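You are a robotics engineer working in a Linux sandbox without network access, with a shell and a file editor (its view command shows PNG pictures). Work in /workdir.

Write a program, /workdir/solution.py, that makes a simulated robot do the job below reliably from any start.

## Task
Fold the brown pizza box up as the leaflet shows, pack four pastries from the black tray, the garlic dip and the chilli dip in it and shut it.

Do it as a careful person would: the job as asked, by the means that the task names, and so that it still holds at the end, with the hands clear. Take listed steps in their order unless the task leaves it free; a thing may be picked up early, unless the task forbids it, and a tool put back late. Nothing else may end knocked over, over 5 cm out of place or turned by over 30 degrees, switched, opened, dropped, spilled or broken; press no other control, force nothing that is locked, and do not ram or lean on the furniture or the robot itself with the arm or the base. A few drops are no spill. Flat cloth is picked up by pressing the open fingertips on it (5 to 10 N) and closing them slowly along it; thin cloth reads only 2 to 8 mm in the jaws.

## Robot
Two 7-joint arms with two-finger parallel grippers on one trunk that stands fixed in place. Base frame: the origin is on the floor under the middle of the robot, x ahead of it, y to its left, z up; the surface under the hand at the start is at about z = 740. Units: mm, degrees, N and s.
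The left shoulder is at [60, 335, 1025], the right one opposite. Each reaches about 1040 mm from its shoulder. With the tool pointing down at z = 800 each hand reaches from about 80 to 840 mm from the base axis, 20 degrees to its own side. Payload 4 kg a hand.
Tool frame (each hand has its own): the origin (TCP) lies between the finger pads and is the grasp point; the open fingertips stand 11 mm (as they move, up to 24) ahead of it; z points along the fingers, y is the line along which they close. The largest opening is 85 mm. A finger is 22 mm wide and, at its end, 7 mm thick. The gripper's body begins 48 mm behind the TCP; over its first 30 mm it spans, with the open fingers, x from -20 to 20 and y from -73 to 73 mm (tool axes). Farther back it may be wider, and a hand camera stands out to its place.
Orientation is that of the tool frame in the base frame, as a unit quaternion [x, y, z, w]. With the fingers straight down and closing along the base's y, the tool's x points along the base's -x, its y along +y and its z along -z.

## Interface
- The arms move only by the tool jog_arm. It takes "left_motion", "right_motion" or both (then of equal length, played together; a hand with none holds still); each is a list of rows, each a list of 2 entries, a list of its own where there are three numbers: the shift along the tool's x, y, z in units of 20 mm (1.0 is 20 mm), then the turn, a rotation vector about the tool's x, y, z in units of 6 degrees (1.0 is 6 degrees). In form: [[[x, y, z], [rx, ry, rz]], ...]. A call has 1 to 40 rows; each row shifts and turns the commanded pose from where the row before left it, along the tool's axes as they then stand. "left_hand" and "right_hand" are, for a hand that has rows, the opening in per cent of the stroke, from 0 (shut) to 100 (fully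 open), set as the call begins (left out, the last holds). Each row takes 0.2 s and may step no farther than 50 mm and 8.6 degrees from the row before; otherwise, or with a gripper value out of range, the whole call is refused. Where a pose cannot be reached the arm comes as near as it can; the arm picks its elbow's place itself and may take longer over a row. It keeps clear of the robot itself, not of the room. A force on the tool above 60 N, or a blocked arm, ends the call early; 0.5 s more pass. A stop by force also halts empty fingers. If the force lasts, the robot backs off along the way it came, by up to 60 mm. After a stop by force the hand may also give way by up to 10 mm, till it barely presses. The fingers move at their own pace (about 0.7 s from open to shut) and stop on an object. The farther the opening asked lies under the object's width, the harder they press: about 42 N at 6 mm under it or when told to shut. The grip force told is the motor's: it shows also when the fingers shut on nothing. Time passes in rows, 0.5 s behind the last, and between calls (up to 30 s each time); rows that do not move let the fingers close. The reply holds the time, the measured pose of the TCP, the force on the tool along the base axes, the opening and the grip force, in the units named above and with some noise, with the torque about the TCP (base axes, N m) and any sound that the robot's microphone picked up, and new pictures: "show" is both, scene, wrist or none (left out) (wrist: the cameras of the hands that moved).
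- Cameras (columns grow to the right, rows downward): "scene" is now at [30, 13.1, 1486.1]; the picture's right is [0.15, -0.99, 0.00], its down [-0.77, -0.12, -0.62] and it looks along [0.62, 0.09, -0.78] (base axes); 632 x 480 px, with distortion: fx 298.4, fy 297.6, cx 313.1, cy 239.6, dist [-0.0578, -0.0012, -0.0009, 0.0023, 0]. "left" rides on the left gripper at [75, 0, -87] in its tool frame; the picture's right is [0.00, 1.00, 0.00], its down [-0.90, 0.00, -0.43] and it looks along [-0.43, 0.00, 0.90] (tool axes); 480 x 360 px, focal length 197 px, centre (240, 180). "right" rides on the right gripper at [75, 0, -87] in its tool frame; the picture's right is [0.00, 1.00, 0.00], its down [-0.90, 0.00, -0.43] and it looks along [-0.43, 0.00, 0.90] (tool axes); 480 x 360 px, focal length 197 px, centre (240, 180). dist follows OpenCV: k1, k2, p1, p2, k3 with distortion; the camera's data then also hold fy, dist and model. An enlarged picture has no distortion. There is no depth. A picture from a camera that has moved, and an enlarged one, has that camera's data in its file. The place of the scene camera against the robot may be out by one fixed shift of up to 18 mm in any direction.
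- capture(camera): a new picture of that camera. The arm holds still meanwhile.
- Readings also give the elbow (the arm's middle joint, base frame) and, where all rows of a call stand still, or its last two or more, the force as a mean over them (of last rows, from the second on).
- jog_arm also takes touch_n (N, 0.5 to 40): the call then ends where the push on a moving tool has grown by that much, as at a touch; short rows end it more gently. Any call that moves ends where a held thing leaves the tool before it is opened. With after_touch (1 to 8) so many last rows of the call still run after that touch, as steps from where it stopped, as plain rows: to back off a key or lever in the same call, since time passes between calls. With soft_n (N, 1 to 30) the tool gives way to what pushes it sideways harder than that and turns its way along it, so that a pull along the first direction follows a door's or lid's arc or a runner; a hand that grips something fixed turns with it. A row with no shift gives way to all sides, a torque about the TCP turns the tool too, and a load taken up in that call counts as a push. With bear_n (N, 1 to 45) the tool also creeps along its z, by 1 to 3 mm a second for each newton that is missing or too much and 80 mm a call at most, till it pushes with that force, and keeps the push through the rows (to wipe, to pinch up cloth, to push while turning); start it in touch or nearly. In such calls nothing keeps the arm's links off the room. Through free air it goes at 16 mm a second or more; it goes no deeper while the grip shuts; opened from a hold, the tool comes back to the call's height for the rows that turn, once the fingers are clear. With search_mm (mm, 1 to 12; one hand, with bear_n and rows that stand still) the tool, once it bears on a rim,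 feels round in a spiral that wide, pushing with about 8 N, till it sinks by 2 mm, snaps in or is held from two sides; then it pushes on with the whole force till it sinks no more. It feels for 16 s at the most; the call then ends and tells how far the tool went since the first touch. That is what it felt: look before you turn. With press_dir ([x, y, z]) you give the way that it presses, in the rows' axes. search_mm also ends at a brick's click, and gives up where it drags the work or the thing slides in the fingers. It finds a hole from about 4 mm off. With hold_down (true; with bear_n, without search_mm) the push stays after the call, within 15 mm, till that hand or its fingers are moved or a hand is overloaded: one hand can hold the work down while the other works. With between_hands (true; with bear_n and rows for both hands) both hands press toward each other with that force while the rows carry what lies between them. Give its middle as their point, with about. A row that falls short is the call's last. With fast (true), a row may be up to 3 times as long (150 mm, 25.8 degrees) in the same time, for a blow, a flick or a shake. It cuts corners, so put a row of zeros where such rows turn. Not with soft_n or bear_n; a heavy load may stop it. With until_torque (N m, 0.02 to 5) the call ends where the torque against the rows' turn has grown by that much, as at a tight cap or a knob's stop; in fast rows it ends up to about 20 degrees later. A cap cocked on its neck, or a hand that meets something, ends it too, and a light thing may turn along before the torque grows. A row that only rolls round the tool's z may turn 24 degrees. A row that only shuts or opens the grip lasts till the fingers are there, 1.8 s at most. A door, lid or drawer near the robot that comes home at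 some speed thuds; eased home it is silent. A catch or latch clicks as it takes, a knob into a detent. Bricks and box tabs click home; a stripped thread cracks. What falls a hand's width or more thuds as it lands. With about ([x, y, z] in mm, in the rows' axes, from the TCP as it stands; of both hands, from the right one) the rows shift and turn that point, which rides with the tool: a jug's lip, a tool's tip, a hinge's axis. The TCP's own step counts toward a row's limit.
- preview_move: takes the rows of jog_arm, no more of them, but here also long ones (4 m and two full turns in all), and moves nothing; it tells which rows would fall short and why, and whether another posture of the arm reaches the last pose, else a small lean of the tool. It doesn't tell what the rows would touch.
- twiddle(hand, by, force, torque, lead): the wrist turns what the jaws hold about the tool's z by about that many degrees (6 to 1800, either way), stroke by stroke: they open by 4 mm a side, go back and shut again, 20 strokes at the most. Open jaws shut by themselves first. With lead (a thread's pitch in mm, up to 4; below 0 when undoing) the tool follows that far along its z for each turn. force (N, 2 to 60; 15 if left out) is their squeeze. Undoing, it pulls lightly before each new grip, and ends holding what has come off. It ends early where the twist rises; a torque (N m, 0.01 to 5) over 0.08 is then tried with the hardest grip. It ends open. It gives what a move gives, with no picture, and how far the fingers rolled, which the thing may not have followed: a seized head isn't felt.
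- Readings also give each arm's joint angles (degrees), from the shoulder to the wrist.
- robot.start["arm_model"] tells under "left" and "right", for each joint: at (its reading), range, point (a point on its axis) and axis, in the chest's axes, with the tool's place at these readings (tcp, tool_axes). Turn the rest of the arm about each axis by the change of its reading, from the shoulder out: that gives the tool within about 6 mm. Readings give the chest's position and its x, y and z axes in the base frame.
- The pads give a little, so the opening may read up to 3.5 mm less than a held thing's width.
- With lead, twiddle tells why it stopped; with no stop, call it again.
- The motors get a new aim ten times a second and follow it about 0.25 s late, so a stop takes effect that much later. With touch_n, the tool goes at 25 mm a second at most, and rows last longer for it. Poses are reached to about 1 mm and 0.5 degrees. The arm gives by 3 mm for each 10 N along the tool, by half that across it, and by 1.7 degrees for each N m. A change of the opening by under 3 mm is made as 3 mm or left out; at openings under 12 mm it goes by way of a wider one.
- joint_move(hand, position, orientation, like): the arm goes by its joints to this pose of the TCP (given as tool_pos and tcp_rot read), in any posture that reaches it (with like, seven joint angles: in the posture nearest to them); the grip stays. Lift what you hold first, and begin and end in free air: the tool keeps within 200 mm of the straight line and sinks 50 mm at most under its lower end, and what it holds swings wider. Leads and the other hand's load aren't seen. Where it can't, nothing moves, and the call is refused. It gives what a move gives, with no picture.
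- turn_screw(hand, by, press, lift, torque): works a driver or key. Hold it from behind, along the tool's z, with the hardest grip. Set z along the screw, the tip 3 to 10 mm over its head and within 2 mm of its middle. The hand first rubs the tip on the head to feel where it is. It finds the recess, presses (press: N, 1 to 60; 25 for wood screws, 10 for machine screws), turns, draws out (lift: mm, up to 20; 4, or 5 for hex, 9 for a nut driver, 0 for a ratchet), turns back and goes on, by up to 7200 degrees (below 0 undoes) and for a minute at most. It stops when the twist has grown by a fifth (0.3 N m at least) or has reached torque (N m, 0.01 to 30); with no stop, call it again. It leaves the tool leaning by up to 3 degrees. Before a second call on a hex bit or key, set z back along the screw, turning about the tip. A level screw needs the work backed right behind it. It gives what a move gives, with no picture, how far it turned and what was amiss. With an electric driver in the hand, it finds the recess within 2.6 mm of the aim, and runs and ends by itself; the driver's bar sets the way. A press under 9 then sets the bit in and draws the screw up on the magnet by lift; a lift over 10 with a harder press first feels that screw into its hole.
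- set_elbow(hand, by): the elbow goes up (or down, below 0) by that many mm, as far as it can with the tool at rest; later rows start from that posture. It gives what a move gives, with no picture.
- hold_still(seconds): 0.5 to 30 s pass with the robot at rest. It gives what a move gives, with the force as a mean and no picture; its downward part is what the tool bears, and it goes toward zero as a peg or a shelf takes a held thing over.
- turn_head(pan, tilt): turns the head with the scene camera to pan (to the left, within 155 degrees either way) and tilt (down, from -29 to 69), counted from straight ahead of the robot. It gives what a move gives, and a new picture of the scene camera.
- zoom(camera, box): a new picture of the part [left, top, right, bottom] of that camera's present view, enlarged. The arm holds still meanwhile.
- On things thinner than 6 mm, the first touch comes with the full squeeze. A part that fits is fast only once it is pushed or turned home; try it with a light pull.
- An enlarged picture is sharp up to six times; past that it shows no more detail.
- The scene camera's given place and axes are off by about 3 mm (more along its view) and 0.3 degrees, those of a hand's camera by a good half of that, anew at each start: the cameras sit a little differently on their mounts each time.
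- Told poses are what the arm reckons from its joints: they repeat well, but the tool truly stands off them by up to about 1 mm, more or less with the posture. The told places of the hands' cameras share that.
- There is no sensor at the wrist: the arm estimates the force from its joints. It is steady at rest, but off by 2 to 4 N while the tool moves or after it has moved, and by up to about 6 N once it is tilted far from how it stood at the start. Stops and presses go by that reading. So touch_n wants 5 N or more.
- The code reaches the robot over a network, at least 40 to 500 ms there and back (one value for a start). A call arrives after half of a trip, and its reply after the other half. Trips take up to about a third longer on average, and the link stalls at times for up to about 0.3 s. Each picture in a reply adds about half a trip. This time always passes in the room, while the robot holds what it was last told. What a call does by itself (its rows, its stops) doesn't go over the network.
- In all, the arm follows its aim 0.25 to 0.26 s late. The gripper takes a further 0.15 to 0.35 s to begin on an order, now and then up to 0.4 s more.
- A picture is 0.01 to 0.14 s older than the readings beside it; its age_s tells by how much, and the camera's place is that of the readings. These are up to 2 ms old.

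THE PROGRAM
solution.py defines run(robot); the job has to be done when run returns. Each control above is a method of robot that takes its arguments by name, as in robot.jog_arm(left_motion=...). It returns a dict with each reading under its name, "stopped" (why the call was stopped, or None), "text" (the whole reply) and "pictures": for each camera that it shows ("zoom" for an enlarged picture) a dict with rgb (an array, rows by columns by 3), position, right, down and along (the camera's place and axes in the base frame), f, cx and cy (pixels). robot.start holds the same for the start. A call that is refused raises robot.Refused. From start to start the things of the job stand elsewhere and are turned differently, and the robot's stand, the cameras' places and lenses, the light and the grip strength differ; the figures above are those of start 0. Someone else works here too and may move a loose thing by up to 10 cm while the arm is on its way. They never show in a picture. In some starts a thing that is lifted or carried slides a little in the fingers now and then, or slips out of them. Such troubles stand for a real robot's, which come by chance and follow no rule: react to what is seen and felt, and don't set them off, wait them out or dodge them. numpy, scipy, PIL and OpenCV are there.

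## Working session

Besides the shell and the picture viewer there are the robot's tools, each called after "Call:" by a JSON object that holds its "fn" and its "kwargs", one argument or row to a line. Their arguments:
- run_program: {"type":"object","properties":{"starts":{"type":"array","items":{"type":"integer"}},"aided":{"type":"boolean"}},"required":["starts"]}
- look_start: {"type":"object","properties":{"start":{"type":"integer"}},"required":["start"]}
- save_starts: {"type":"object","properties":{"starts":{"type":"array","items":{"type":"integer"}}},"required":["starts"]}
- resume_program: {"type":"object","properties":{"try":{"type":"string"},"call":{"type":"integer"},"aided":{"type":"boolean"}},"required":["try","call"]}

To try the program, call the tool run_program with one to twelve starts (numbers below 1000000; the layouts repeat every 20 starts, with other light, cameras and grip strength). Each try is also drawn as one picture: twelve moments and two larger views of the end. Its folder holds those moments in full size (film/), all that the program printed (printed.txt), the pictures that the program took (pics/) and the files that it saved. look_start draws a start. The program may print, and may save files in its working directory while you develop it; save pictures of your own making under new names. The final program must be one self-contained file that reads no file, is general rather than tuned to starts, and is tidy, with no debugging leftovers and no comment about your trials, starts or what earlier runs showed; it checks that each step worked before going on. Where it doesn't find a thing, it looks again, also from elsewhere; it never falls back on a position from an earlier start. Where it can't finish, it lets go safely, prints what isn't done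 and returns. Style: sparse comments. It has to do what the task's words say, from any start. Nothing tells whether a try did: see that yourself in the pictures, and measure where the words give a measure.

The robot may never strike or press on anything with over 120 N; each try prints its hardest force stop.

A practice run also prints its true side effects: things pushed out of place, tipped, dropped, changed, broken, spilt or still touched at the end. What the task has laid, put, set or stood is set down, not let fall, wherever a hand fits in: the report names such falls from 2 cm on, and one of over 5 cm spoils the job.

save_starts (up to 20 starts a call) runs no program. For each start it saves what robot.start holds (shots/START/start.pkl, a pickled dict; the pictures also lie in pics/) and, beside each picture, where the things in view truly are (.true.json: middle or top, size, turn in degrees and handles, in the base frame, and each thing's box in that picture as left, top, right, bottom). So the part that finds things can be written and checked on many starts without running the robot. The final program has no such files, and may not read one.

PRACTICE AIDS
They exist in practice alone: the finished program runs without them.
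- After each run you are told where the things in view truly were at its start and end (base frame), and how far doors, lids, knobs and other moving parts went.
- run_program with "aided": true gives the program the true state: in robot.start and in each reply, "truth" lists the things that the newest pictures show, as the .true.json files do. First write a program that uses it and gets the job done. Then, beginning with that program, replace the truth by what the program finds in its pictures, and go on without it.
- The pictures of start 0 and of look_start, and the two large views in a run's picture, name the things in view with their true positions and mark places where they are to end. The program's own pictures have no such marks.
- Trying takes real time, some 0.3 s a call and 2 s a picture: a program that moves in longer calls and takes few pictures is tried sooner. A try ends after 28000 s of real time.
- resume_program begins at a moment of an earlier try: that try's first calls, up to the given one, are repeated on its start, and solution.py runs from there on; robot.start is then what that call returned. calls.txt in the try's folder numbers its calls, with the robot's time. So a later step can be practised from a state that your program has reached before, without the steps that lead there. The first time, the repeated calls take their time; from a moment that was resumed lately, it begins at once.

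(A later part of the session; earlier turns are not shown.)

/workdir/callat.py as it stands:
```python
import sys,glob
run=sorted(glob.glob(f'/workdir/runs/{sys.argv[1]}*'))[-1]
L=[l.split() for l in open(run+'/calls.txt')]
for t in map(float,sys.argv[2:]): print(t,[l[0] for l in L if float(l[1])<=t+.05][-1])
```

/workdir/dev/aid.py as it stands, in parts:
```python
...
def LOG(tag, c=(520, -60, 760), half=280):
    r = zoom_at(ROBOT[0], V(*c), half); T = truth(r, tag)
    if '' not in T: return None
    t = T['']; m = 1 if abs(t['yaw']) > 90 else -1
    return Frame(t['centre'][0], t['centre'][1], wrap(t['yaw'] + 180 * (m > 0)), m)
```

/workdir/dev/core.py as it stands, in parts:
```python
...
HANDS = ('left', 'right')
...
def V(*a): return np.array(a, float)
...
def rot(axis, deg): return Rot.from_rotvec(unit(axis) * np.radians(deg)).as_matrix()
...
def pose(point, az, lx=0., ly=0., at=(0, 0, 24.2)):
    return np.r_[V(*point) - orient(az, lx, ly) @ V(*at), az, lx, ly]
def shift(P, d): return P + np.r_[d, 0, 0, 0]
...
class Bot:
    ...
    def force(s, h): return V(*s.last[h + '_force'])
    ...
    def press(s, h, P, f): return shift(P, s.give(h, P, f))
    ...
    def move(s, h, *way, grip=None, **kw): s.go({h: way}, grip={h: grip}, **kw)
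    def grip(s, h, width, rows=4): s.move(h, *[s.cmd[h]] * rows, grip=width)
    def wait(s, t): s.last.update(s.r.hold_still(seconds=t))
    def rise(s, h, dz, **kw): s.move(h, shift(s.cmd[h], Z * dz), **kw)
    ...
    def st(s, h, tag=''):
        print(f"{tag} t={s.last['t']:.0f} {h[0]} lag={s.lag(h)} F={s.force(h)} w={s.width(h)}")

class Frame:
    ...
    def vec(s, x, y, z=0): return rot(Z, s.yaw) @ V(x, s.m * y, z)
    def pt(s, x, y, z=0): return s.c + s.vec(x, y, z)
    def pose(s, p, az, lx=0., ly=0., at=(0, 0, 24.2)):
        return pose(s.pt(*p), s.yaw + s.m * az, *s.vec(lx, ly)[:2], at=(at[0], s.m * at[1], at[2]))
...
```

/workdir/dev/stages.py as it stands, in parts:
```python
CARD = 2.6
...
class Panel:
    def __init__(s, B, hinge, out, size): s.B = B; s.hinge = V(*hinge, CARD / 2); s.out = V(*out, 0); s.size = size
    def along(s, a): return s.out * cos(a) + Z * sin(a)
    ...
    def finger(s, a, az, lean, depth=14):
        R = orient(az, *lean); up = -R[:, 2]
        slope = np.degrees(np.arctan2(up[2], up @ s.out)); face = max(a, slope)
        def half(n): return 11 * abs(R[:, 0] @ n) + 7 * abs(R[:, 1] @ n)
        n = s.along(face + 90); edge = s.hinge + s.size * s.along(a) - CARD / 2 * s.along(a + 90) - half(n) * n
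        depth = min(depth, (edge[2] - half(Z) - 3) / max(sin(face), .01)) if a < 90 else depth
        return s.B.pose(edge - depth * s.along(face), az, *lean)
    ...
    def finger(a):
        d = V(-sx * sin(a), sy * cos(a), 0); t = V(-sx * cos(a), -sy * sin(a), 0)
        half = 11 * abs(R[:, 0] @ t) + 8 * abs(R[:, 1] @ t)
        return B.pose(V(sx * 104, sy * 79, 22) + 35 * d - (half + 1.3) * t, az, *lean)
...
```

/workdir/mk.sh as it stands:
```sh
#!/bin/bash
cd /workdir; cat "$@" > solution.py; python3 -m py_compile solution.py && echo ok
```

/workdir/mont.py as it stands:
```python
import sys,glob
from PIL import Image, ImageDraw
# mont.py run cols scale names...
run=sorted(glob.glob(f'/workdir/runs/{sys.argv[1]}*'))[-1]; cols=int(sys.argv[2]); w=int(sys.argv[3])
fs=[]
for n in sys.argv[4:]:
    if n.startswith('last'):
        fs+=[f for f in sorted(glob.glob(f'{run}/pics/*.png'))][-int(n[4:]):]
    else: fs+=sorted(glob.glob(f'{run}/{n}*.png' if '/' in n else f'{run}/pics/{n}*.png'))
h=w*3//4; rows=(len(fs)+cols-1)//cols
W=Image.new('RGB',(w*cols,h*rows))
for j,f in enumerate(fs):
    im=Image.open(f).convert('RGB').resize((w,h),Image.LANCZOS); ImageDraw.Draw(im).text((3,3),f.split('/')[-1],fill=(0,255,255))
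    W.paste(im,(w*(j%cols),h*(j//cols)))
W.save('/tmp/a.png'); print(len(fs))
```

```bash
cd /workdir; python3 mont.py 002 2 700 005 006 007 008
```

```text
4
```

View /tmp/a.png

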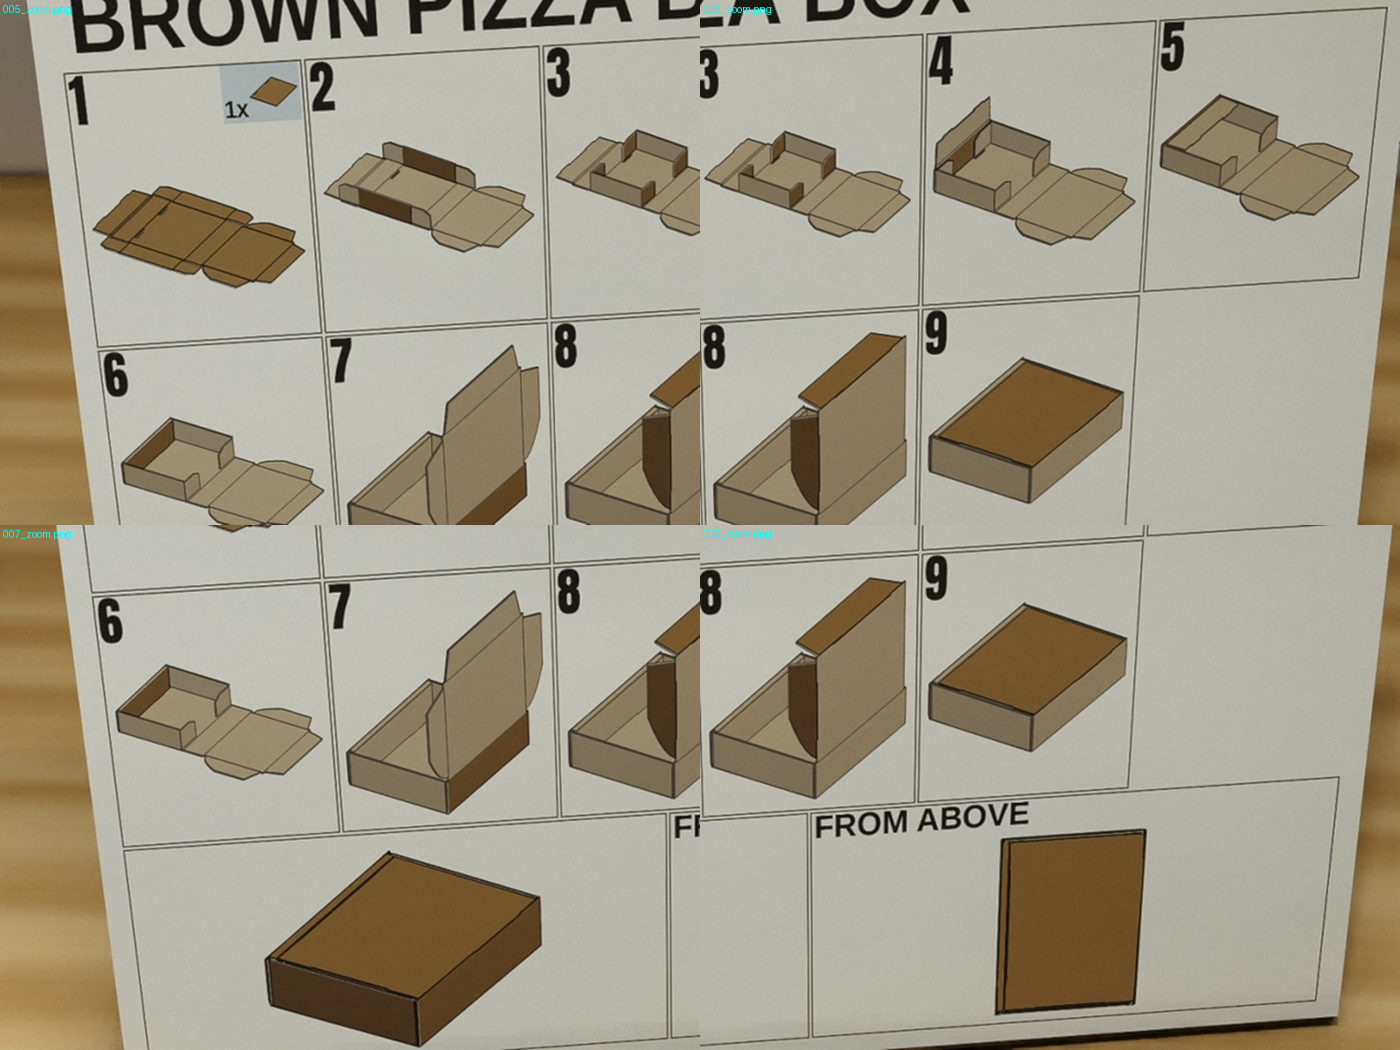

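```bash
cd /workdir; python3 - <<'E'
import re
s=open('dev/stages.py').read()
s=s.replace("def __init__(s, B, hinge, out, size): s.B = B; s.hinge = V(*hinge, CARD / 2);","def __init__(s, B, hinge, out, size, z=0): s.B = B; s.hinge = V(*hinge, CARD / 2 + z);")
open('dev/stages.py','w').write(s)
E
cat > dev/m.py <<'E'
def main(robot):
    b = Bot(robot); F, K = HANDS
    B = LOG('start')
    b.move(K, B.pose((0, -330, 140), 90, 0, -42))
    def pinch(B, pitch=0):
        p = V(0, 83, 0) + rot(X, -pitch) @ (V(0, 78, 16) - V(0, 83, 0))
        return B.pose(p, 0, 0, pitch)
    P = pinch(B)
    b.move(F, shift(P, Z * 90), grip=40); b.move(F, P); b.grip(F, 0); b.st(F, 'pinched')
    chain = Panel(B, (0, -81.5), (0, -1), 204); lean = (0, -42)
    U = chain.finger(8, 90, lean, 22); out = shift(U, B.vec(0, -25, 3))
    b.move(F, pinch(B, 8), step=5, turn=2); LOG('tilted')
    b.move(K, out); b.move(K, U, step=8)
    b.move(F, b.press(F, pinch(B), -5 * Z), step=5, turn=2); LOG('resting')
    for a0, a1 in ((10, 45), (45, 90)):
        b.move(K, *[chain.finger(a, 90, (0, np.interp(a, (10, 90), (-42, -25))), 20) for a in np.linspace(a0, a1, 7)], step=14); LOG(f'bw {a1}'); b.st(K); b.st(F)
    lid = Panel(B, (0, -81.5), (0, -1), 153, 51)
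    for a0, a1 in ((90, 110), (110, 130)):
        b.move(K, *[lid.finger(a, 90, (0, -25), 25) for a in np.linspace(a0, a1, 4)], step=14); LOG(f'lid {a1}'); b.st(K); b.st(F)
    b.grip(F, 30); b.move(F, shift(P, Z * 45), step=10); b.move(F, shift(P, B.vec(0, 50, 50)), step=10); LOG('let go')
    S = B.pose((0, 83 + 11, 20), 90, 0, 20)
    b.move(F, shift(S, B.vec(0, 25, 0)), grip=0); b.move(F, S, step=6); LOG('stop')
    for a0, a1 in ((130, 150), (150, 162), (162, 170), (170, 178)):
        b.move(K, *[lid.finger(a, 90, (0, -25), 35) for a in np.linspace(a0, a1, 4)], step=8); LOG(f'lid {a1}', B.pt(0, 0, 50), 170); b.st(K); b.st(F)
    b.move(K, b.press(K, lid.finger(180, 90, (0, -25), 35), -15 * Z), step=3); LOG('pressed', B.pt(0, 0, 50), 170); b.st(K)
    b.rise(K, 30, step=5); LOG('up', B.pt(0, 0, 50), 170); b.rise(K, 90); b.wait(5); LOG('end', B.pt(0, 0, 50), 170)
    print('T', b.last['t'])
E
./mk.sh dev/core.py dev/aid.py dev/stages.py dev/m.py
```

```text
ok
```

Call:
{"fn": "resume_program", "kwargs": {
  "try": "024_start11",
  "call": 226,
  "aided": true
}}

```text
start 11: the program ran to its end; ended at 505 s after 20 calls; force stops 0; side effects: pz box front is still touched; pz box inner is still touched; pz box lid is still touched; pz box flap is still touched; picture: runs/025_start11/film.png
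truly, at the start (base frame, mm): brown pizza box middle [572.0, -33.0, 741.0], turned -180.0 degrees; pastry middle [529.0, 268.0, 755.0], turned -83.0 degrees; brown pizza box inside top [572.0, -35.0, 743.0], turned -180.0 degrees; pastry middle [729.0, 308.0, 755.0], turned -74.0 degrees; pastry middle [595.0, 281.0, 755.0], turned -80.0 degrees; pastry middle [662.0, 295.0, 755.0], turned -77.0 degrees; garlic dip middle [500.0, -458.0, 756.0], turned 68.0 degrees; chilli dip middle [584.0, -491.0, 756.0], turned 68.0 degrees; brown pizza box inner wall middle [571.0, 132.0, 741.0], turned to -0.0 degrees (shut 90.0, open 0.0); brown pizza box wall top middle [571.0, 103.0, 741.0], turned to -0.0 degrees (shut 90.0, open 0.0); black tray middle [629.0, 288.0, 745.0], turned -78.0 degrees; brown pizza box right front ear middle [444.0, 74.0, 741.0], turned to -0.0 degrees (shut 90.0, open 0.0); brown pizza box front wall middle [571.0, 74.0, 741.0], turned to -0.0 degrees (shut 90.0, open 0.0); brown pizza box right back ear middle [446.0, -141.0, 741.0], turned to 0.0 degrees (shut 90.0, open 0.0); brown pizza box right lid wing middle [457.0, -246.0, 741.0], turned to 0.0 degrees (shut 90.0, open 0.0); brown pizza box left front ear middle [698.0, 75.0, 741.0], turned to -0.0 degrees (shut 90.0, open 0.0)
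truly, at the end (base frame, mm): brown pizza box middle [545.0, 33.0, 743.0], turned -179.0 degrees; pastry middle [529.0, 268.0, 755.0], turned -83.0 degrees; pastry middle [729.0, 308.0, 755.0], turned -74.0 degrees; pastry middle [595.0, 281.0, 755.0], turned -80.0 degrees; pastry middle [662.0, 295.0, 755.0], turned -77.0 degrees; garlic dip middle [500.0, -458.0, 756.0], turned 68.0 degrees; chilli dip middle [584.0, -491.0, 756.0], turned 68.0 degrees; brown pizza box inner wall middle [543.0, 108.0, 768.0], turned to 93.7 degrees (shut 90.0, open 0.0); brown pizza box front wall middle [543.0, 115.0, 767.0], turned to 90.1 degrees (shut 90.0, open 0.0); brown pizza box wall top middle [543.0, 111.0, 793.0], turned to 86.9 degrees (shut 90.0, open 0.0); brown pizza box lid flap middle [545.0, 61.0, 896.0], turned to 105.1 degrees (shut 90.0, open 0.0); brown pizza box lid middle [546.0, 0.0, 854.0], turned to 37.7 degrees (shut 90.0, open 0.0); brown pizza box right lid wing middle [449.0, 15.0, 844.0], turned to 92.2 degrees (shut 90.0, open 0.0); brown pizza box right side middle [444.0, 31.0, 768.0], turned to 90.0 degrees (shut 90.0, open 0.0); brown pizza box left side middle [647.0, 35.0, 768.0], turned to 90.1 degrees (shut 90.0, open 0.0); brown pizza box back wall middle [547.0, -48.0, 769.0], turned to 90.5 degrees (shut 90.0, open 0.0)
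truly, parts that move: brown pizza box inner wall turns from 90 (shut) to 0 (open) degrees: -0 at the start, -0 to 100.9 on the way, 93.7 at the end; brown pizza box wall top turns from 90 (shut) to 0 (open) degrees: -0 at the start, -0 to 88.4 on the way, 86.9 at the end; brown pizza box right front ear turns from 90 (shut) to 0 (open) degrees: -0 at the start, -0 to -0 on the way, -0 at the end; brown pizza box front wall turns from 90 (shut) to 0 (open) degrees: -0 at the start, -0 to 90.5 on the way, 90.1 at the end; brown pizza box right back ear turns from 90 (shut) to 0 (open) degrees: 0 at the start, 0 to 86.8 on the way, 86.7 at the end; brown pizza box right lid wing turns from 90 (shut) to 0 (open) degrees: 0 at the start, 0 to 155.4 on the way, 92.2 at the end; brown pizza box left front ear turns from 90 (shut) to 0 (open) degrees: -0 at the start, -0 to -0 on the way, -0 at the end; brown pizza box left back ear turns from 90 (shut) to 0 (open) degrees: 84.9 at the start, 84.9 to 84.9 on the way, 84.9 at the end
   T start ([544.0, 34.0, 742.0], -179.0, 0) Rs=90 Ls=90 Rbe=87 Lbe=85 bw=-0 lid=0 flap=103 Rw=92 Lw=90
pinched t=487 l lag=[-0.8 -1.1 -0.3] F=[-1.1  0.4  0. ] w=9.6
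   T tilted ([545.0, 33.0, 753.0], -179.0, 8) Rs=90 Ls=90 Rbe=87 Lbe=85 fw=90 wt=87 iw=94 lid=-0 flap=103
   T resting ([545.0, 32.0, 742.0], -179.0, 0) Rs=90 Ls=90 fw=90 wt=87 iw=94 lid=4 flap=103 Rw=92 Lw=90
   T bw 45 ([545.0, 32.0, 743.0], -179.0, 1) Rs=90 Ls=90 fw=90 wt=87 iw=94 lid=13 flap=103 Rw=92 Lw=90
 t=497 r lag=[-0.8  0.7  0.7] F=[-1.3 -3.  -1.8] w=0.0
 t=497 l lag=[ 0.  -1.1  2.6] F=[-2.5 -1.6  4.9] w=9.6
   T bw 90 ([545.0, 32.0, 743.0], -179.0, 1) Rs=90 Ls=90 fw=90 wt=87 iw=94 lid=11 flap=103 Rw=92 Lw=90
 t=500 r lag=[-0.9  0.3  1.1] F=[-1.  -1.7 -0.9] w=0.0
 t=500 l lag=[-0.2 -1.3  2.5] F=[-1.3 -0.1  1.7] w=9.1
   T lid 110 ([545.0, 32.0, 743.0], -179.0, 1) Rs=90 Ls=90 fw=90 wt=87 iw=94 lid=19 flap=103 Rw=92 Lw=90
 t=502 r lag=[-1.  -0.   1.4] F=[-0.4 -1.   1.2] w=0.0
 t=502 l lag=[-0.1 -0.9  2.4] F=[-1.6  1.1  4.9] w=9.1
   !! hands clear by -1
   >> right hand out of reach, approached as far as the arm can: row 7 (row 7: the arm would meet the other arm; short by 3.0 mm and 0.0 degrees)
ABORT Trouble('out of reach') [('main', 'b.move(K, *[lid.finger(a, 90, (0, -25), 25) for a in np.linspace(a0, a')]
   T  ([545.0, 33.0, 743.0], -179.0, 1) Rs=90 Ls=90 fw=90 wt=87 iw=94 lid=38 flap=105 Rw=92 Lw=90
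```

View /workdir/runs/025_start11/film.png

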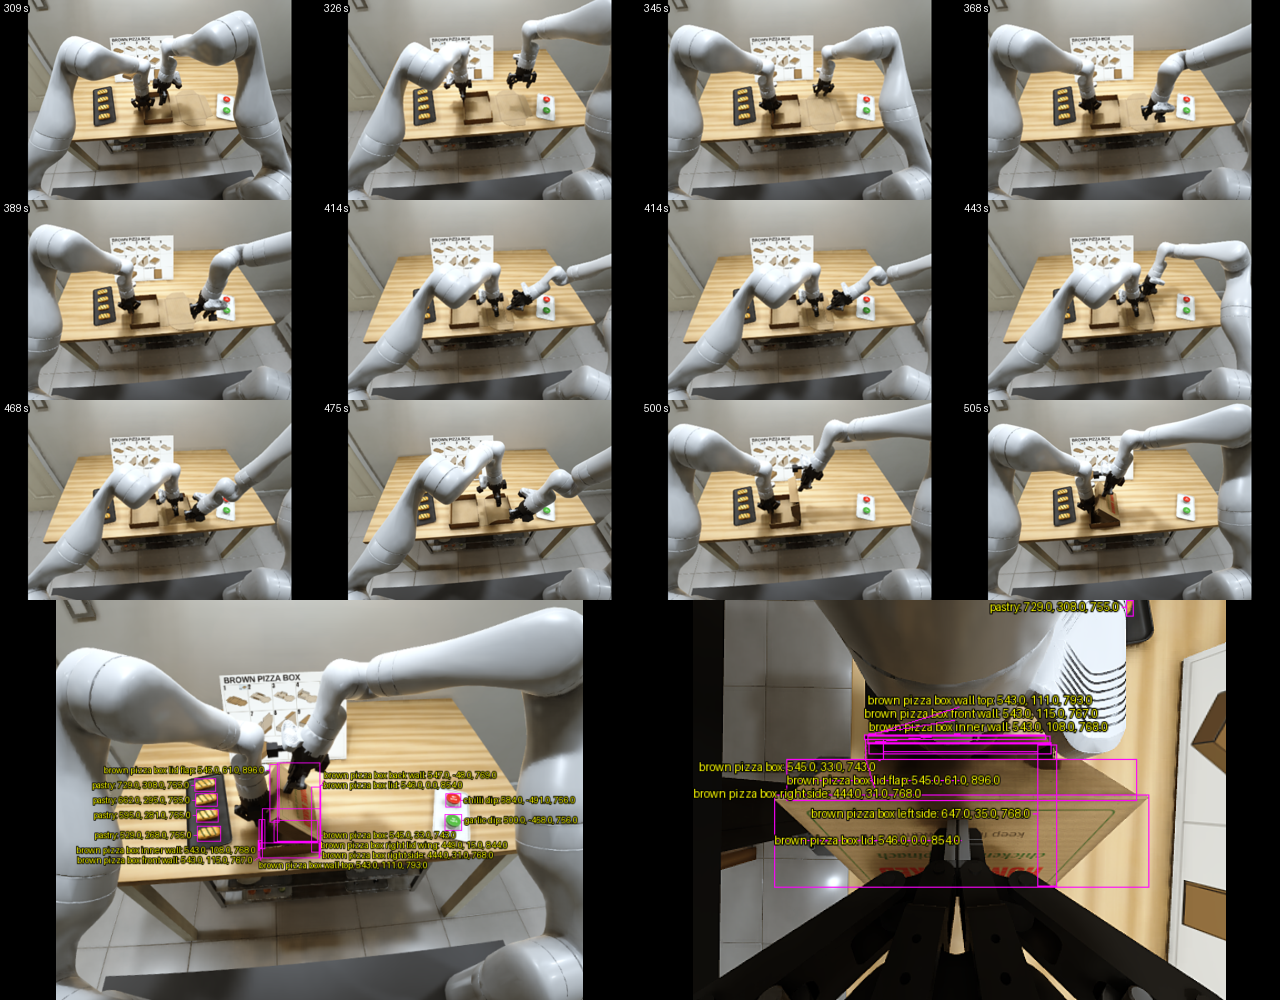

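```bash
cd /workdir; cat > dev/m.py <<'E'
def main(robot):
    b = Bot(robot); F, K = HANDS
    B = LOG('start')
    b.move(K, B.pose((0, -330, 140), 90, 0, -42))
    def pinch(B, pitch=0):
        p = V(0, 83, 0) + rot(X, -pitch) @ (V(0, 78, 16) - V(0, 83, 0))
        return B.pose(p, 0, 0, pitch)
    P = pinch(B)
    b.move(F, shift(P, Z * 90), grip=40); b.move(F, P); b.grip(F, 0); b.st(F, 'pinched')
    chain = Panel(B, (0, -81.5), (0, -1), 204); lean = (0, -42)
    U = chain.finger(8, 90, lean, 22); out = shift(U, B.vec(0, -25, 3))
    b.move(F, pinch(B, 8), step=5, turn=2)
    b.move(K, out); b.move(K, U, step=8)
    b.move(F, b.press(F, pinch(B), -5 * Z), step=5, turn=2)
    b.move(K, *[chain.finger(a, np.interp(a, (30, 80), (90, 0)), (0, np.interp(a, (10, 90), (-42, -35))), 20) for a in np.linspace(10, 90, 14)], step=14); LOG(f'bw'); b.st(K); b.st(F)
    lid = Panel(B, (0, -81.5), (0, -1), 153, 51)
    def fin(a): return lid.finger(a, 0, (0, -35), np.interp(a, (90, 120, 150), (25, 60, 60)))
    for a0, a1 in ((90, 122),):
        b.move(K, *[fin(a) for a in np.linspace(a0, a1, 6)], step=14); LOG(f'lid {a1}'); b.st(K); b.st(F)
    b.grip(F, 24); LOG('opened'); b.move(F, shift(P, Z * 45), step=10); b.move(F, shift(P, B.vec(0, 50, 50)), step=10); LOG('let go')
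    S = B.pose((0, 83 + 9, 30), 0, 0, 35)
    b.move(F, shift(S, B.vec(0, 25, 0)), grip=0); b.move(F, S, step=6); LOG('stop')
    for a0, a1 in ((122, 150), (150, 162), (162, 170), (170, 178)):
        b.move(K, *[fin(a) for a in np.linspace(a0, a1, 4)], step=8); LOG(f'lid {a1}', B.pt(0, 0, 50), 170); b.st(K); b.st(F)
    b.move(K, b.press(K, fin(180), -15 * Z), step=3); LOG('pressed', B.pt(0, 0, 50), 170); b.st(K)
    b.rise(K, 30, step=5); LOG('up', B.pt(0, 0, 50), 170); b.rise(K, 90); b.wait(5); LOG('end', B.pt(0, 0, 50), 170)
    print('T', b.last['t'])
E
./mk.sh dev/core.py dev/aid.py dev/stages.py dev/m.py
```

```text
ok
```

Call:
{"fn": "resume_program", "kwargs": {
  "try": "024_start11",
  "call": 226,
  "aided": true
}}

```text
start 11: the program ran to its end; ended at 530 s after 37 calls; force stops 0; side effects: pz box lid is still touched; picture: runs/026_start11/film.png
truly, at the start (base frame, mm): brown pizza box middle [572.0, -33.0, 741.0], turned -180.0 degrees; pastry middle [529.0, 268.0, 755.0], turned -83.0 degrees; brown pizza box inside top [572.0, -35.0, 743.0], turned -180.0 degrees; pastry middle [729.0, 308.0, 755.0], turned -74.0 degrees; pastry middle [595.0, 281.0, 755.0], turned -80.0 degrees; pastry middle [662.0, 295.0, 755.0], turned -77.0 degrees; garlic dip middle [500.0, -458.0, 756.0], turned 68.0 degrees; chilli dip middle [584.0, -491.0, 756.0], turned 68.0 degrees; brown pizza box inner wall middle [571.0, 132.0, 741.0], turned to -0.0 degrees (shut 90.0, open 0.0); brown pizza box wall top middle [571.0, 103.0, 741.0], turned to -0.0 degrees (shut 90.0, open 0.0); black tray middle [629.0, 288.0, 745.0], turned -78.0 degrees; brown pizza box right front ear middle [444.0, 74.0, 741.0], turned to -0.0 degrees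 (shut 90.0, open 0.0); brown pizza box front wall middle [571.0, 74.0, 741.0], turned to -0.0 degrees (shut 90.0, open 0.0); brown pizza box right back ear middle [446.0, -141.0, 741.0], turned to 0.0 degrees (shut 90.0, open 0.0); brown pizza box right lid wing middle [457.0, -246.0, 741.0], turned to 0.0 degrees (shut 90.0, open 0.0); brown pizza box left front ear middle [698.0, 75.0, 741.0], turned to -0.0 degrees (shut 90.0, open 0.0)
truly, at the end (base frame, mm): brown pizza box middle [539.0, 156.0, 747.0], turned -177.0 degrees; pastry middle [529.0, 303.0, 755.0], turned -91.0 degrees; brown pizza box inside top [539.0, 154.0, 749.0], turned -177.0 degrees; pastry middle [597.0, 307.0, 755.0], turned -88.0 degrees; pastry middle [665.0, 312.0, 755.0], turned -86.0 degrees; garlic dip middle [500.0, -458.0, 756.0], turned 68.0 degrees; chilli dip middle [584.0, -491.0, 756.0], turned 68.0 degrees; brown pizza box lid flap middle [544.0, 71.0, 951.0], turned to 102.3 degrees (shut 90.0, open 0.0); brown pizza box lid middle [545.0, 54.0, 878.0], turned to 16.2 degrees (shut 90.0, open 0.0); brown pizza box back wall middle [544.0, 66.0, 777.0], turned to 66.8 degrees (shut 90.0, open 0.0); brown pizza box left back ear middle [616.0, 83.0, 778.0], turned to 88.3 degrees (shut 90.0, open 0.0); brown pizza box right back ear middle [471.0, 75.0, 778.0], turned to 88.3 degrees (shut 90.0, open 0.0); brown pizza box inner wall middle [535.0, 232.0, 768.0], turned to 91.7 degrees (shut 90.0, open 0.0); brown pizza box wall top middle [534.0, 238.0, 793.0], turned to 87.5 degrees (shut 90.0, open 0.0); brown pizza box left side middle [640.0, 164.0, 773.0], turned to 90.1 degrees (shut 90.0, open 0.0); brown pizza box front wall middle [534.0, 239.0, 767.0], turned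 to 89.4 degrees (shut 90.0, open 0.0)
truly, parts that move: brown pizza box inner wall turns from 90 (shut) to 0 (open) degrees: -0 at the start, -0 to 93.7 on the way, 91.7 at the end; brown pizza box wall top turns from 90 (shut) to 0 (open) degrees: -0 at the start, -0 to 87.5 on the way, 87.5 at the end; brown pizza box right front ear turns from 90 (shut) to 0 (open) degrees: -0 at the start, -0 to 89.8 on the way, 89.6 at the end; brown pizza box front wall turns from 90 (shut) to 0 (open) degrees: -0 at the start, -0 to 90.3 on the way, 89.4 at the end; brown pizza box right back ear turns from 90 (shut) to 0 (open) degrees: 0 at the start, 0 to 89.5 on the way, 88.3 at the end; brown pizza box right lid wing turns from 90 (shut) to 0 (open) degrees: 0 at the start, 0 to 92.3 on the way, 92.2 at the end; brown pizza box left front ear turns from 90 (shut) to 0 (open) degrees: -0 at the start, -0 to -0 on the way, -0 at the end; brown pizza box lid turns from 90 (shut) to 0 (open) degrees: 0 at the start, -0.4 to 31.2 on the way, 16.2 at the end
   T start ([544.0, 34.0, 742.0], -179.0, 0) Rs=90 Ls=90 Rbe=87 Lbe=85 wt=86 bw=-0 lid=0 flap=103 Rw=92 Lw=90
pinched t=487 l lag=[-0.8 -1.1 -0.3] F=[-1.1  0.4  0. ] w=9.6
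   T bw ([546.0, 32.0, 743.0], -178.0, 1) Rs=90 Ls=90 Rfe=90 fw=90 wt=87 iw=94 lid=11 flap=103 Rw=92 Lw=90
 t=499 r lag=[-0.5  0.3  0.8] F=[-0.2 -3.   0.7] w=0.0
 t=499 l lag=[ 0.  -1.1  2.5] F=[-1.3 -1.5  4.8] w=9.6
   T lid 122 ([545.0, 33.0, 741.0], -179.0, 0) Rs=90 Ls=90 Rfe=90 fw=90 wt=87 iw=94 lid=31 flap=103 Rw=92 Lw=90
 t=502 r lag=[-1.5 -0.1  0.8] F=[ 0.2 -3.6  1.6] w=0.0
 t=502 l lag=[ 0.  -0.9  2.3] F=[-0.7  1.1  4. ] w=9.6
   T opened ([545.0, 41.0, 742.0], -179.0, 0) Rs=90 Ls=90 Rfe=90 fw=90 wt=86 iw=93 lid=27 flap=103 Rw=92 Lw=90
   T let go ([543.0, 115.0, 742.0], -178.0, 0) Rs=90 Ls=90 Rfe=90 fw=90 wt=87 iw=93 lid=16 flap=102 Rw=92 Lw=90
   T stop ([543.0, 115.0, 742.0], -178.0, 0) Rs=90 Ls=90 Rfe=90 fw=89 wt=88 iw=92 lid=16 flap=102 Rw=92 Lw=90
   T lid 150 ([544.0, 117.0, 741.0], -178.0, 0) Rs=90 Ls=90 Rfe=90 fw=89 wt=88 iw=92 bw=83 lid=18 flap=102 Rw=92
 t=514 r lag=[-0.6  0.8  0.7] F=[-2.5 -2.4  2.2] w=0.0
 t=514 l lag=[-0.5 -1.5 -0.2] F=[-0.4  0.1 -0.5] w=0.0
   T lid 162 ([543.0, 119.0, 741.0], -177.0, 0) Rs=90 Ls=90 Rfe=90 Rbe=90 fw=89 wt=88 iw=92 bw=88 lid=18 Rw=92
 t=516 r lag=[-1.   1.   1.3] F=[-0.1 -2.3  0.6] w=0.0
 t=516 l lag=[-0.5 -1.5 -0.2] F=[-0.4  0.2 -0.5] w=0.0
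   T lid 170 ([542.0, 128.0, 742.0], -177.0, 0) Rs=90 Ls=90 Rfe=90 Rbe=89 Lbe=89 fw=89 wt=88 iw=92 bw=87 lid=17
 t=518 r lag=[-1.7  0.3  0.7] F=[-0.5 -1.3  1.6] w=0.0
 t=518 l lag=[-0.5 -1.5 -0.2] F=[-0.6  0.2 -0.5] w=0.0
   T lid 178 ([539.0, 156.0, 741.0], -177.0, 0) Rs=90 Ls=90 Rbe=88 Lbe=88 fw=89 wt=88 iw=92 bw=70 lid=16 Rw=92
 t=519 r lag=[-1.   0.6  0.3] F=[-1.  -2.5  2.9] w=0.0
 t=519 l lag=[-0.5 -1.4 -0.2] F=[-0.5  0.2 -0.5] w=0.0
   T pressed ([539.0, 156.0, 742.0], -177.0, 0) Rs=90 Ls=90 Rbe=88 Lbe=88 fw=89 wt=88 iw=92 bw=69 lid=16 Rw=92
 t=521 r lag=[-1.4  0.6  0.9] F=[-0.5  0.1  0. ] w=0.0
   T up ([539.0, 156.0, 745.0], -177.0, 2) Rs=90 Ls=90 Rbe=88 Lbe=88 fw=89 wt=88 iw=92 bw=68 lid=16 Rw=92
   T end ([539.0, 156.0, 747.0], -177.0, 4) Rs=90 Ls=90 Rbe=88 Lbe=88 fw=89 wt=88 iw=92 bw=67 lid=16 flap=102
T 529.6
```

```bash
cd /workdir
cat >> dev/stages.py <<'E'

def back_wall(b, B):
    F, K = HANDS[::B.m]
    b.move(K, B.pose((0, -330, 140), 90, 0, -42))
    def pinch(B, pitch=0):
        p = V(0, 83, 0) + rot(X, -pitch) @ (V(0, 78, 16) - V(0, 83, 0))
        return B.pose(p, 0, 0, pitch)
    P = pinch(B)
    b.move(F, shift(P, Z * 90), grip=40); b.move(F, P); b.grip(F, 0); b.st(F, 'pinched')
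    chain = Panel(B, (0, -81.5), (0, -1), 204); lean = (0, -42)
    U = chain.finger(8, 90, lean, 22); out = shift(U, B.vec(0, -25, 3))
    b.move(F, pinch(B, 8), step=5, turn=2)
    b.move(K, out); b.move(K, U, step=8)
    b.move(F, b.press(F, pinch(B), -5 * Z), step=5, turn=2)
    lid = Panel(B, (0, -81.5), (0, -1), 153, 51)
    way = [chain.finger(a, np.interp(a, (30, 80), (90, 0)), (0, np.interp(a, (10, 90), (-42, -35))), 20) for a in np.linspace(10, 90, 14)]
    way += [lid.finger(a, 0, (0, -35), 25) for a in np.linspace(96, 122, 5)]
    b.move(K, *way, step=14); b.wait(6); LOG('raised')
    b.move(K, *way[:4:-1], step=20); b.move(K, shift(way[5], B.vec(0, -40, 60)))
    b.grip(F, 40); b.rise(F, 70)
E
cat > dev/m.py <<'E'
def main(robot):
    b = Bot(robot); F, K = HANDS
    B = LOG('start')
    back_wall(b, B); B = LOG('up'); print('T', b.last['t'])
    lid = Panel(B, (0, -81.5), (0, -1), 153, 51)
    def fin(a): return lid.finger(a, 0, (0, -35), 70)
    S = B.pose((0, 83 + 9, 30), 0, 0, 35)
    b.move(F, shift(S, B.vec(0, 25, 80)), grip=0); b.move(F, shift(S, B.vec(0, 25, 0))); b.move(F, S, step=6)
    b.move(K, shift(fin(90), B.vec(0, -110, -25)), fin(90), step=14); LOG('stop')
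    for a0, a1 in ((90, 110), (110, 130), (130, 150), (150, 162), (162, 170), (170, 178)):
        b.move(K, *[fin(a) for a in np.linspace(a0, a1, 4)], step=8); LOG(f'lid {a1}', B.pt(0, 0, 50), 170); b.st(K); b.st(F)
    b.move(K, b.press(K, fin(180), -15 * Z), step=3); LOG('pressed', B.pt(0, 0, 50), 170); b.st(K)
    b.rise(K, 30, step=5); LOG('up', B.pt(0, 0, 50), 170); b.rise(K, 90); b.wait(5); LOG('end', B.pt(0, 0, 50), 170)
    print('T', b.last['t'])
E
./mk.sh dev/core.py dev/aid.py dev/stages.py dev/m.py
```

```text
ok
```

Call:
{"fn": "resume_program", "kwargs": {
  "try": "024_start11",
  "call": 226,
  "aided": true
}}

```text
start 11: the program ran to its end; ended at 550 s after 42 calls; force stops 0; side effects: pz box lid is still touched; pz box front is still touched; picture: runs/027_start11/film.png
truly, at the start (base frame, mm): brown pizza box middle [572.0, -33.0, 741.0], turned -180.0 degrees; pastry middle [529.0, 268.0, 755.0], turned -83.0 degrees; brown pizza box inside top [572.0, -35.0, 743.0], turned -180.0 degrees; pastry middle [729.0, 308.0, 755.0], turned -74.0 degrees; pastry middle [595.0, 281.0, 755.0], turned -80.0 degrees; pastry middle [662.0, 295.0, 755.0], turned -77.0 degrees; garlic dip middle [500.0, -458.0, 756.0], turned 68.0 degrees; chilli dip middle [584.0, -491.0, 756.0], turned 68.0 degrees; brown pizza box inner wall middle [571.0, 132.0, 741.0], turned to -0.0 degrees (shut 90.0, open 0.0); brown pizza box wall top middle [571.0, 103.0, 741.0], turned to -0.0 degrees (shut 90.0, open 0.0); black tray middle [629.0, 288.0, 745.0], turned -78.0 degrees; brown pizza box right front ear middle [444.0, 74.0, 741.0], turned to -0.0 degrees (shut 90.0, open 0.0); brown pizza box front wall middle [571.0, 74.0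, 741.0], turned to -0.0 degrees (shut 90.0, open 0.0); brown pizza box right back ear middle [446.0, -141.0, 741.0], turned to 0.0 degrees (shut 90.0, open 0.0); brown pizza box right lid wing middle [457.0, -246.0, 741.0], turned to 0.0 degrees (shut 90.0, open 0.0); brown pizza box left front ear middle [698.0, 75.0, 741.0], turned to -0.0 degrees (shut 90.0, open 0.0)
truly, at the end (base frame, mm): brown pizza box middle [543.0, 35.0, 741.0], turned -179.0 degrees; pastry middle [529.0, 268.0, 755.0], turned -83.0 degrees; pastry middle [729.0, 308.0, 755.0], turned -74.0 degrees; pastry middle [595.0, 281.0, 755.0], turned -80.0 degrees; pastry middle [662.0, 295.0, 755.0], turned -77.0 degrees; garlic dip middle [500.0, -458.0, 756.0], turned 68.0 degrees; chilli dip middle [584.0, -491.0, 756.0], turned 68.0 degrees; brown pizza box wall top middle [542.0, 114.0, 793.0], turned to 86.5 degrees (shut 90.0, open 0.0); brown pizza box front wall middle [542.0, 117.0, 767.0], turned to 89.5 degrees (shut 90.0, open 0.0); brown pizza box inner wall middle [542.0, 110.0, 768.0], turned to 92.7 degrees (shut 90.0, open 0.0); brown pizza box lid flap middle [543.0, 48.0, 892.0], turned to 102.3 degrees (shut 90.0, open 0.0); brown pizza box right front ear middle [469.0, 112.0, 767.0], turned to 89.6 degrees (shut 90.0, open 0.0); brown pizza box lid middle [544.0, -14.0, 850.0], turned to 56.9 degrees (shut 90.0, open 0.0); brown pizza box right lid wing middle [447.0, 2.0, 840.0], turned to 91.9 degrees (shut 90.0, open 0.0); brown pizza box left lid wing middle [640.0, 5.0, 840.0], turned to 90.0 degrees (shut 90.0, open 0.0); brown pizza box left side middle [644.0, 37.0, 767.0], turned to 90.1 degrees (shut 90.0, open 0.0)
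truly, parts that move: brown pizza box inner wall turns from 90 (shut) to 0 (open) degrees: -0 at the start, -0 to 93.8 on the way, 92.7 at the end; brown pizza box wall top turns from 90 (shut) to 0 (open) degrees: -0 at the start, -0 to 86.8 on the way, 86.5 at the end; brown pizza box right front ear turns from 90 (shut) to 0 (open) degrees: -0 at the start, -0 to 89.6 on the way, 89.6 at the end; brown pizza box front wall turns from 90 (shut) to 0 (open) degrees: -0 at the start, -0 to 89.9 on the way, 89.5 at the end; brown pizza box right back ear turns from 90 (shut) to 0 (open) degrees: 0 at the start, 0 to 90 on the way, 89.5 at the end; brown pizza box right lid wing turns from 90 (shut) to 0 (open) degrees: 0 at the start, 0 to 92.3 on the way, 91.9 at the end; brown pizza box left front ear turns from 90 (shut) to 0 (open) degrees: -0 at the start, -0 to -0 on the way, -0 at the end; brown pizza box lid turns from 90 (shut) to 0 (open) degrees: 0 at the start, -0.4 to 92.4 on the way, 56.9 at the end
   T start ([544.0, 34.0, 742.0], -179.0, 0) Rs=90 Ls=90 Rbe=87 Lbe=85 wt=86 bw=-0 lid=0 flap=103 Rw=92 Lw=90
pinched t=487 l lag=[-0.8 -1.1 -0.3] F=[-0.4  0.6  0.9] w=9.6
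   T raised ([545.0, 33.0, 742.0], -179.0, 0) Rs=90 Ls=90 Rfe=90 fw=90 wt=87 iw=94 lid=31 flap=103 Rw=92 Lw=90
   T up ([545.0, 33.0, 741.0], -179.0, 0) Rs=90 Ls=90 Rfe=90 fw=90 wt=86 iw=93 lid=14 flap=103 Rw=92 Lw=90
T 517.7
   T stop ([545.0, 34.0, 743.0], -179.0, 1) Rs=90 Rfe=90 fw=90 wt=86 iw=93 bw=72 lid=25 flap=103 Rw=92 Lw=90
   T lid 110 ([545.0, 35.0, 742.0], -179.0, 1) Rfe=90 Rbe=89 fw=90 wt=86 iw=93 bw=84 lid=26 flap=103 Rw=92 Lw=90
 t=530 r lag=[-1.2 -0.8  1.2] F=[-1.2 -3.  -0.2] w=0.0
 t=530 l lag=[-1.  -0.6 -0.4] F=[-0.4  2.1  0.2] w=0.0
   T lid 130 ([545.0, 35.0, 741.0], -179.0, 0) Rfe=90 Rbe=90 fw=90 wt=86 iw=93 bw=90 lid=37 flap=103 Rw=92 Lw=90
 t=532 r lag=[-1.6 -0.5  0.7] F=[-1.6 -2.3  1.5] w=0.0
 t=532 l lag=[-1.  -0.6 -0.4] F=[-0.3  2.1  0. ] w=0.0
   T lid 150 ([545.0, 35.0, 741.0], -179.0, 0) Rfe=90 Rbe=90 fw=90 wt=86 iw=93 bw=90 lid=57 flap=103 Rw=92 Lw=90
 t=534 r lag=[-1.7 -0.6  1.3] F=[ 1.6 -0.8  4.2] w=0.0
 t=534 l lag=[-1.  -0.6 -0.4] F=[-0.5  2.3 -0.5] w=0.0
   T lid 162 ([545.0, 35.0, 741.0], -179.0, 0) Rfe=90 Rbe=90 fw=90 wt=86 iw=93 bw=90 lid=69 flap=103 Rw=92 Lw=90
 t=535 r lag=[-1.8 -0.5  0.9] F=[-0.3 -1.   3.7] w=0.0
 t=535 l lag=[-1.  -0.7 -0.4] F=[-0.3  1.9 -0.1] w=0.0
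   T lid 170 ([545.0, 35.0, 741.0], -179.0, 0) Rfe=90 Rbe=90 fw=90 wt=86 iw=93 bw=90 lid=77 flap=103 Rw=92 Lw=90
 t=537 r lag=[-1.6 -0.5  0.8] F=[-0.4 -3.2  1.7] w=0.0
 t=537 l lag=[-1.  -0.7 -0.4] F=[-0.3  1.7 -0.1] w=0.0
   T lid 178 ([545.0, 35.0, 741.0], -179.0, 0) Rfe=90 Rbe=90 fw=90 wt=86 iw=93 bw=90 lid=85 flap=102 Rw=92 Lw=90
 t=538 r lag=[-1.1 -0.4  1.6] F=[-2.1 -1.8  1.7] w=0.0
 t=538 l lag=[-1.  -0.7 -0.5] F=[-0.3  1.8 -0.4] w=0.0
   T pressed ([543.0, 34.0, 741.0], -179.0, 0) Rfe=90 Rbe=90 Lbe=90 fw=90 wt=86 iw=93 bw=90 lid=92 flap=102 Rw=92
 t=540 r lag=[-1.4 -0.5  3.6] F=[-0.9 -0.4  6.1] w=0.0
   T up ([543.0, 35.0, 741.0], -179.0, 0) Rfe=90 Rbe=90 fw=90 wt=86 iw=93 bw=88 lid=76 flap=102 Rw=92 Lw=90
   T end ([543.0, 35.0, 741.0], -179.0, 0) Rs=90 Ls=90 Rfe=90 fw=90 wt=86 iw=93 lid=57 flap=102 Rw=92 Lw=90
T 549.9
```

```bash
cd /workdir
python3 callat.py 027 517.7 549.9
cat > dev/m.py <<'E'
def main(robot):
    b = Bot(robot); F, K = HANDS
    B = LOG('start'); c = B.pt(0, 0, 50)
    lid = Panel(B, (0, -81.5), (0, -1), 153, 51)
    def fin(a): return lid.finger(a, 0, (0, -35), 70)
    S = B.pose((0, 83 + 9, 30), 0, 0, 35)
    b.move(F, shift(S, B.vec(0, 25, 80)), grip=0); b.move(F, shift(S, B.vec(0, 25, 0))); b.move(F, S, step=6)
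    b.move(K, shift(fin(90), B.vec(0, -110, -25)), fin(90), step=14)
    b.move(K, *[fin(a) for a in np.linspace(100, 178, 10)], step=12)
    T = lambda y, z: B.pose((0, y, z), 0, 0, -20)
    b.move(K, T(0, 60), T(55, 62), step=8); LOG('front', c, 170)
    for z in (54, 50, 46, 42, 38, 34):
        b.move(K, T(55, z), T(55, z), T(55, z), step=3); LOG(f'z {z}', c, 170); b.st(K)
        if b.force(K)[2] > 25: break
    b.rise(K, 30, step=5); LOG('up', c, 170); b.rise(K, 90); b.wait(3); LOG('end', c, 170)
    print('T', b.last['t'])
E
./mk.sh dev/core.py dev/aid.py dev/stages.py dev/m.py
```

```text
517.7 243
549.9 268
ok
```

```bash
cd /workdir; python3 mont.py 027 3 520 last9
```

```text
9
```

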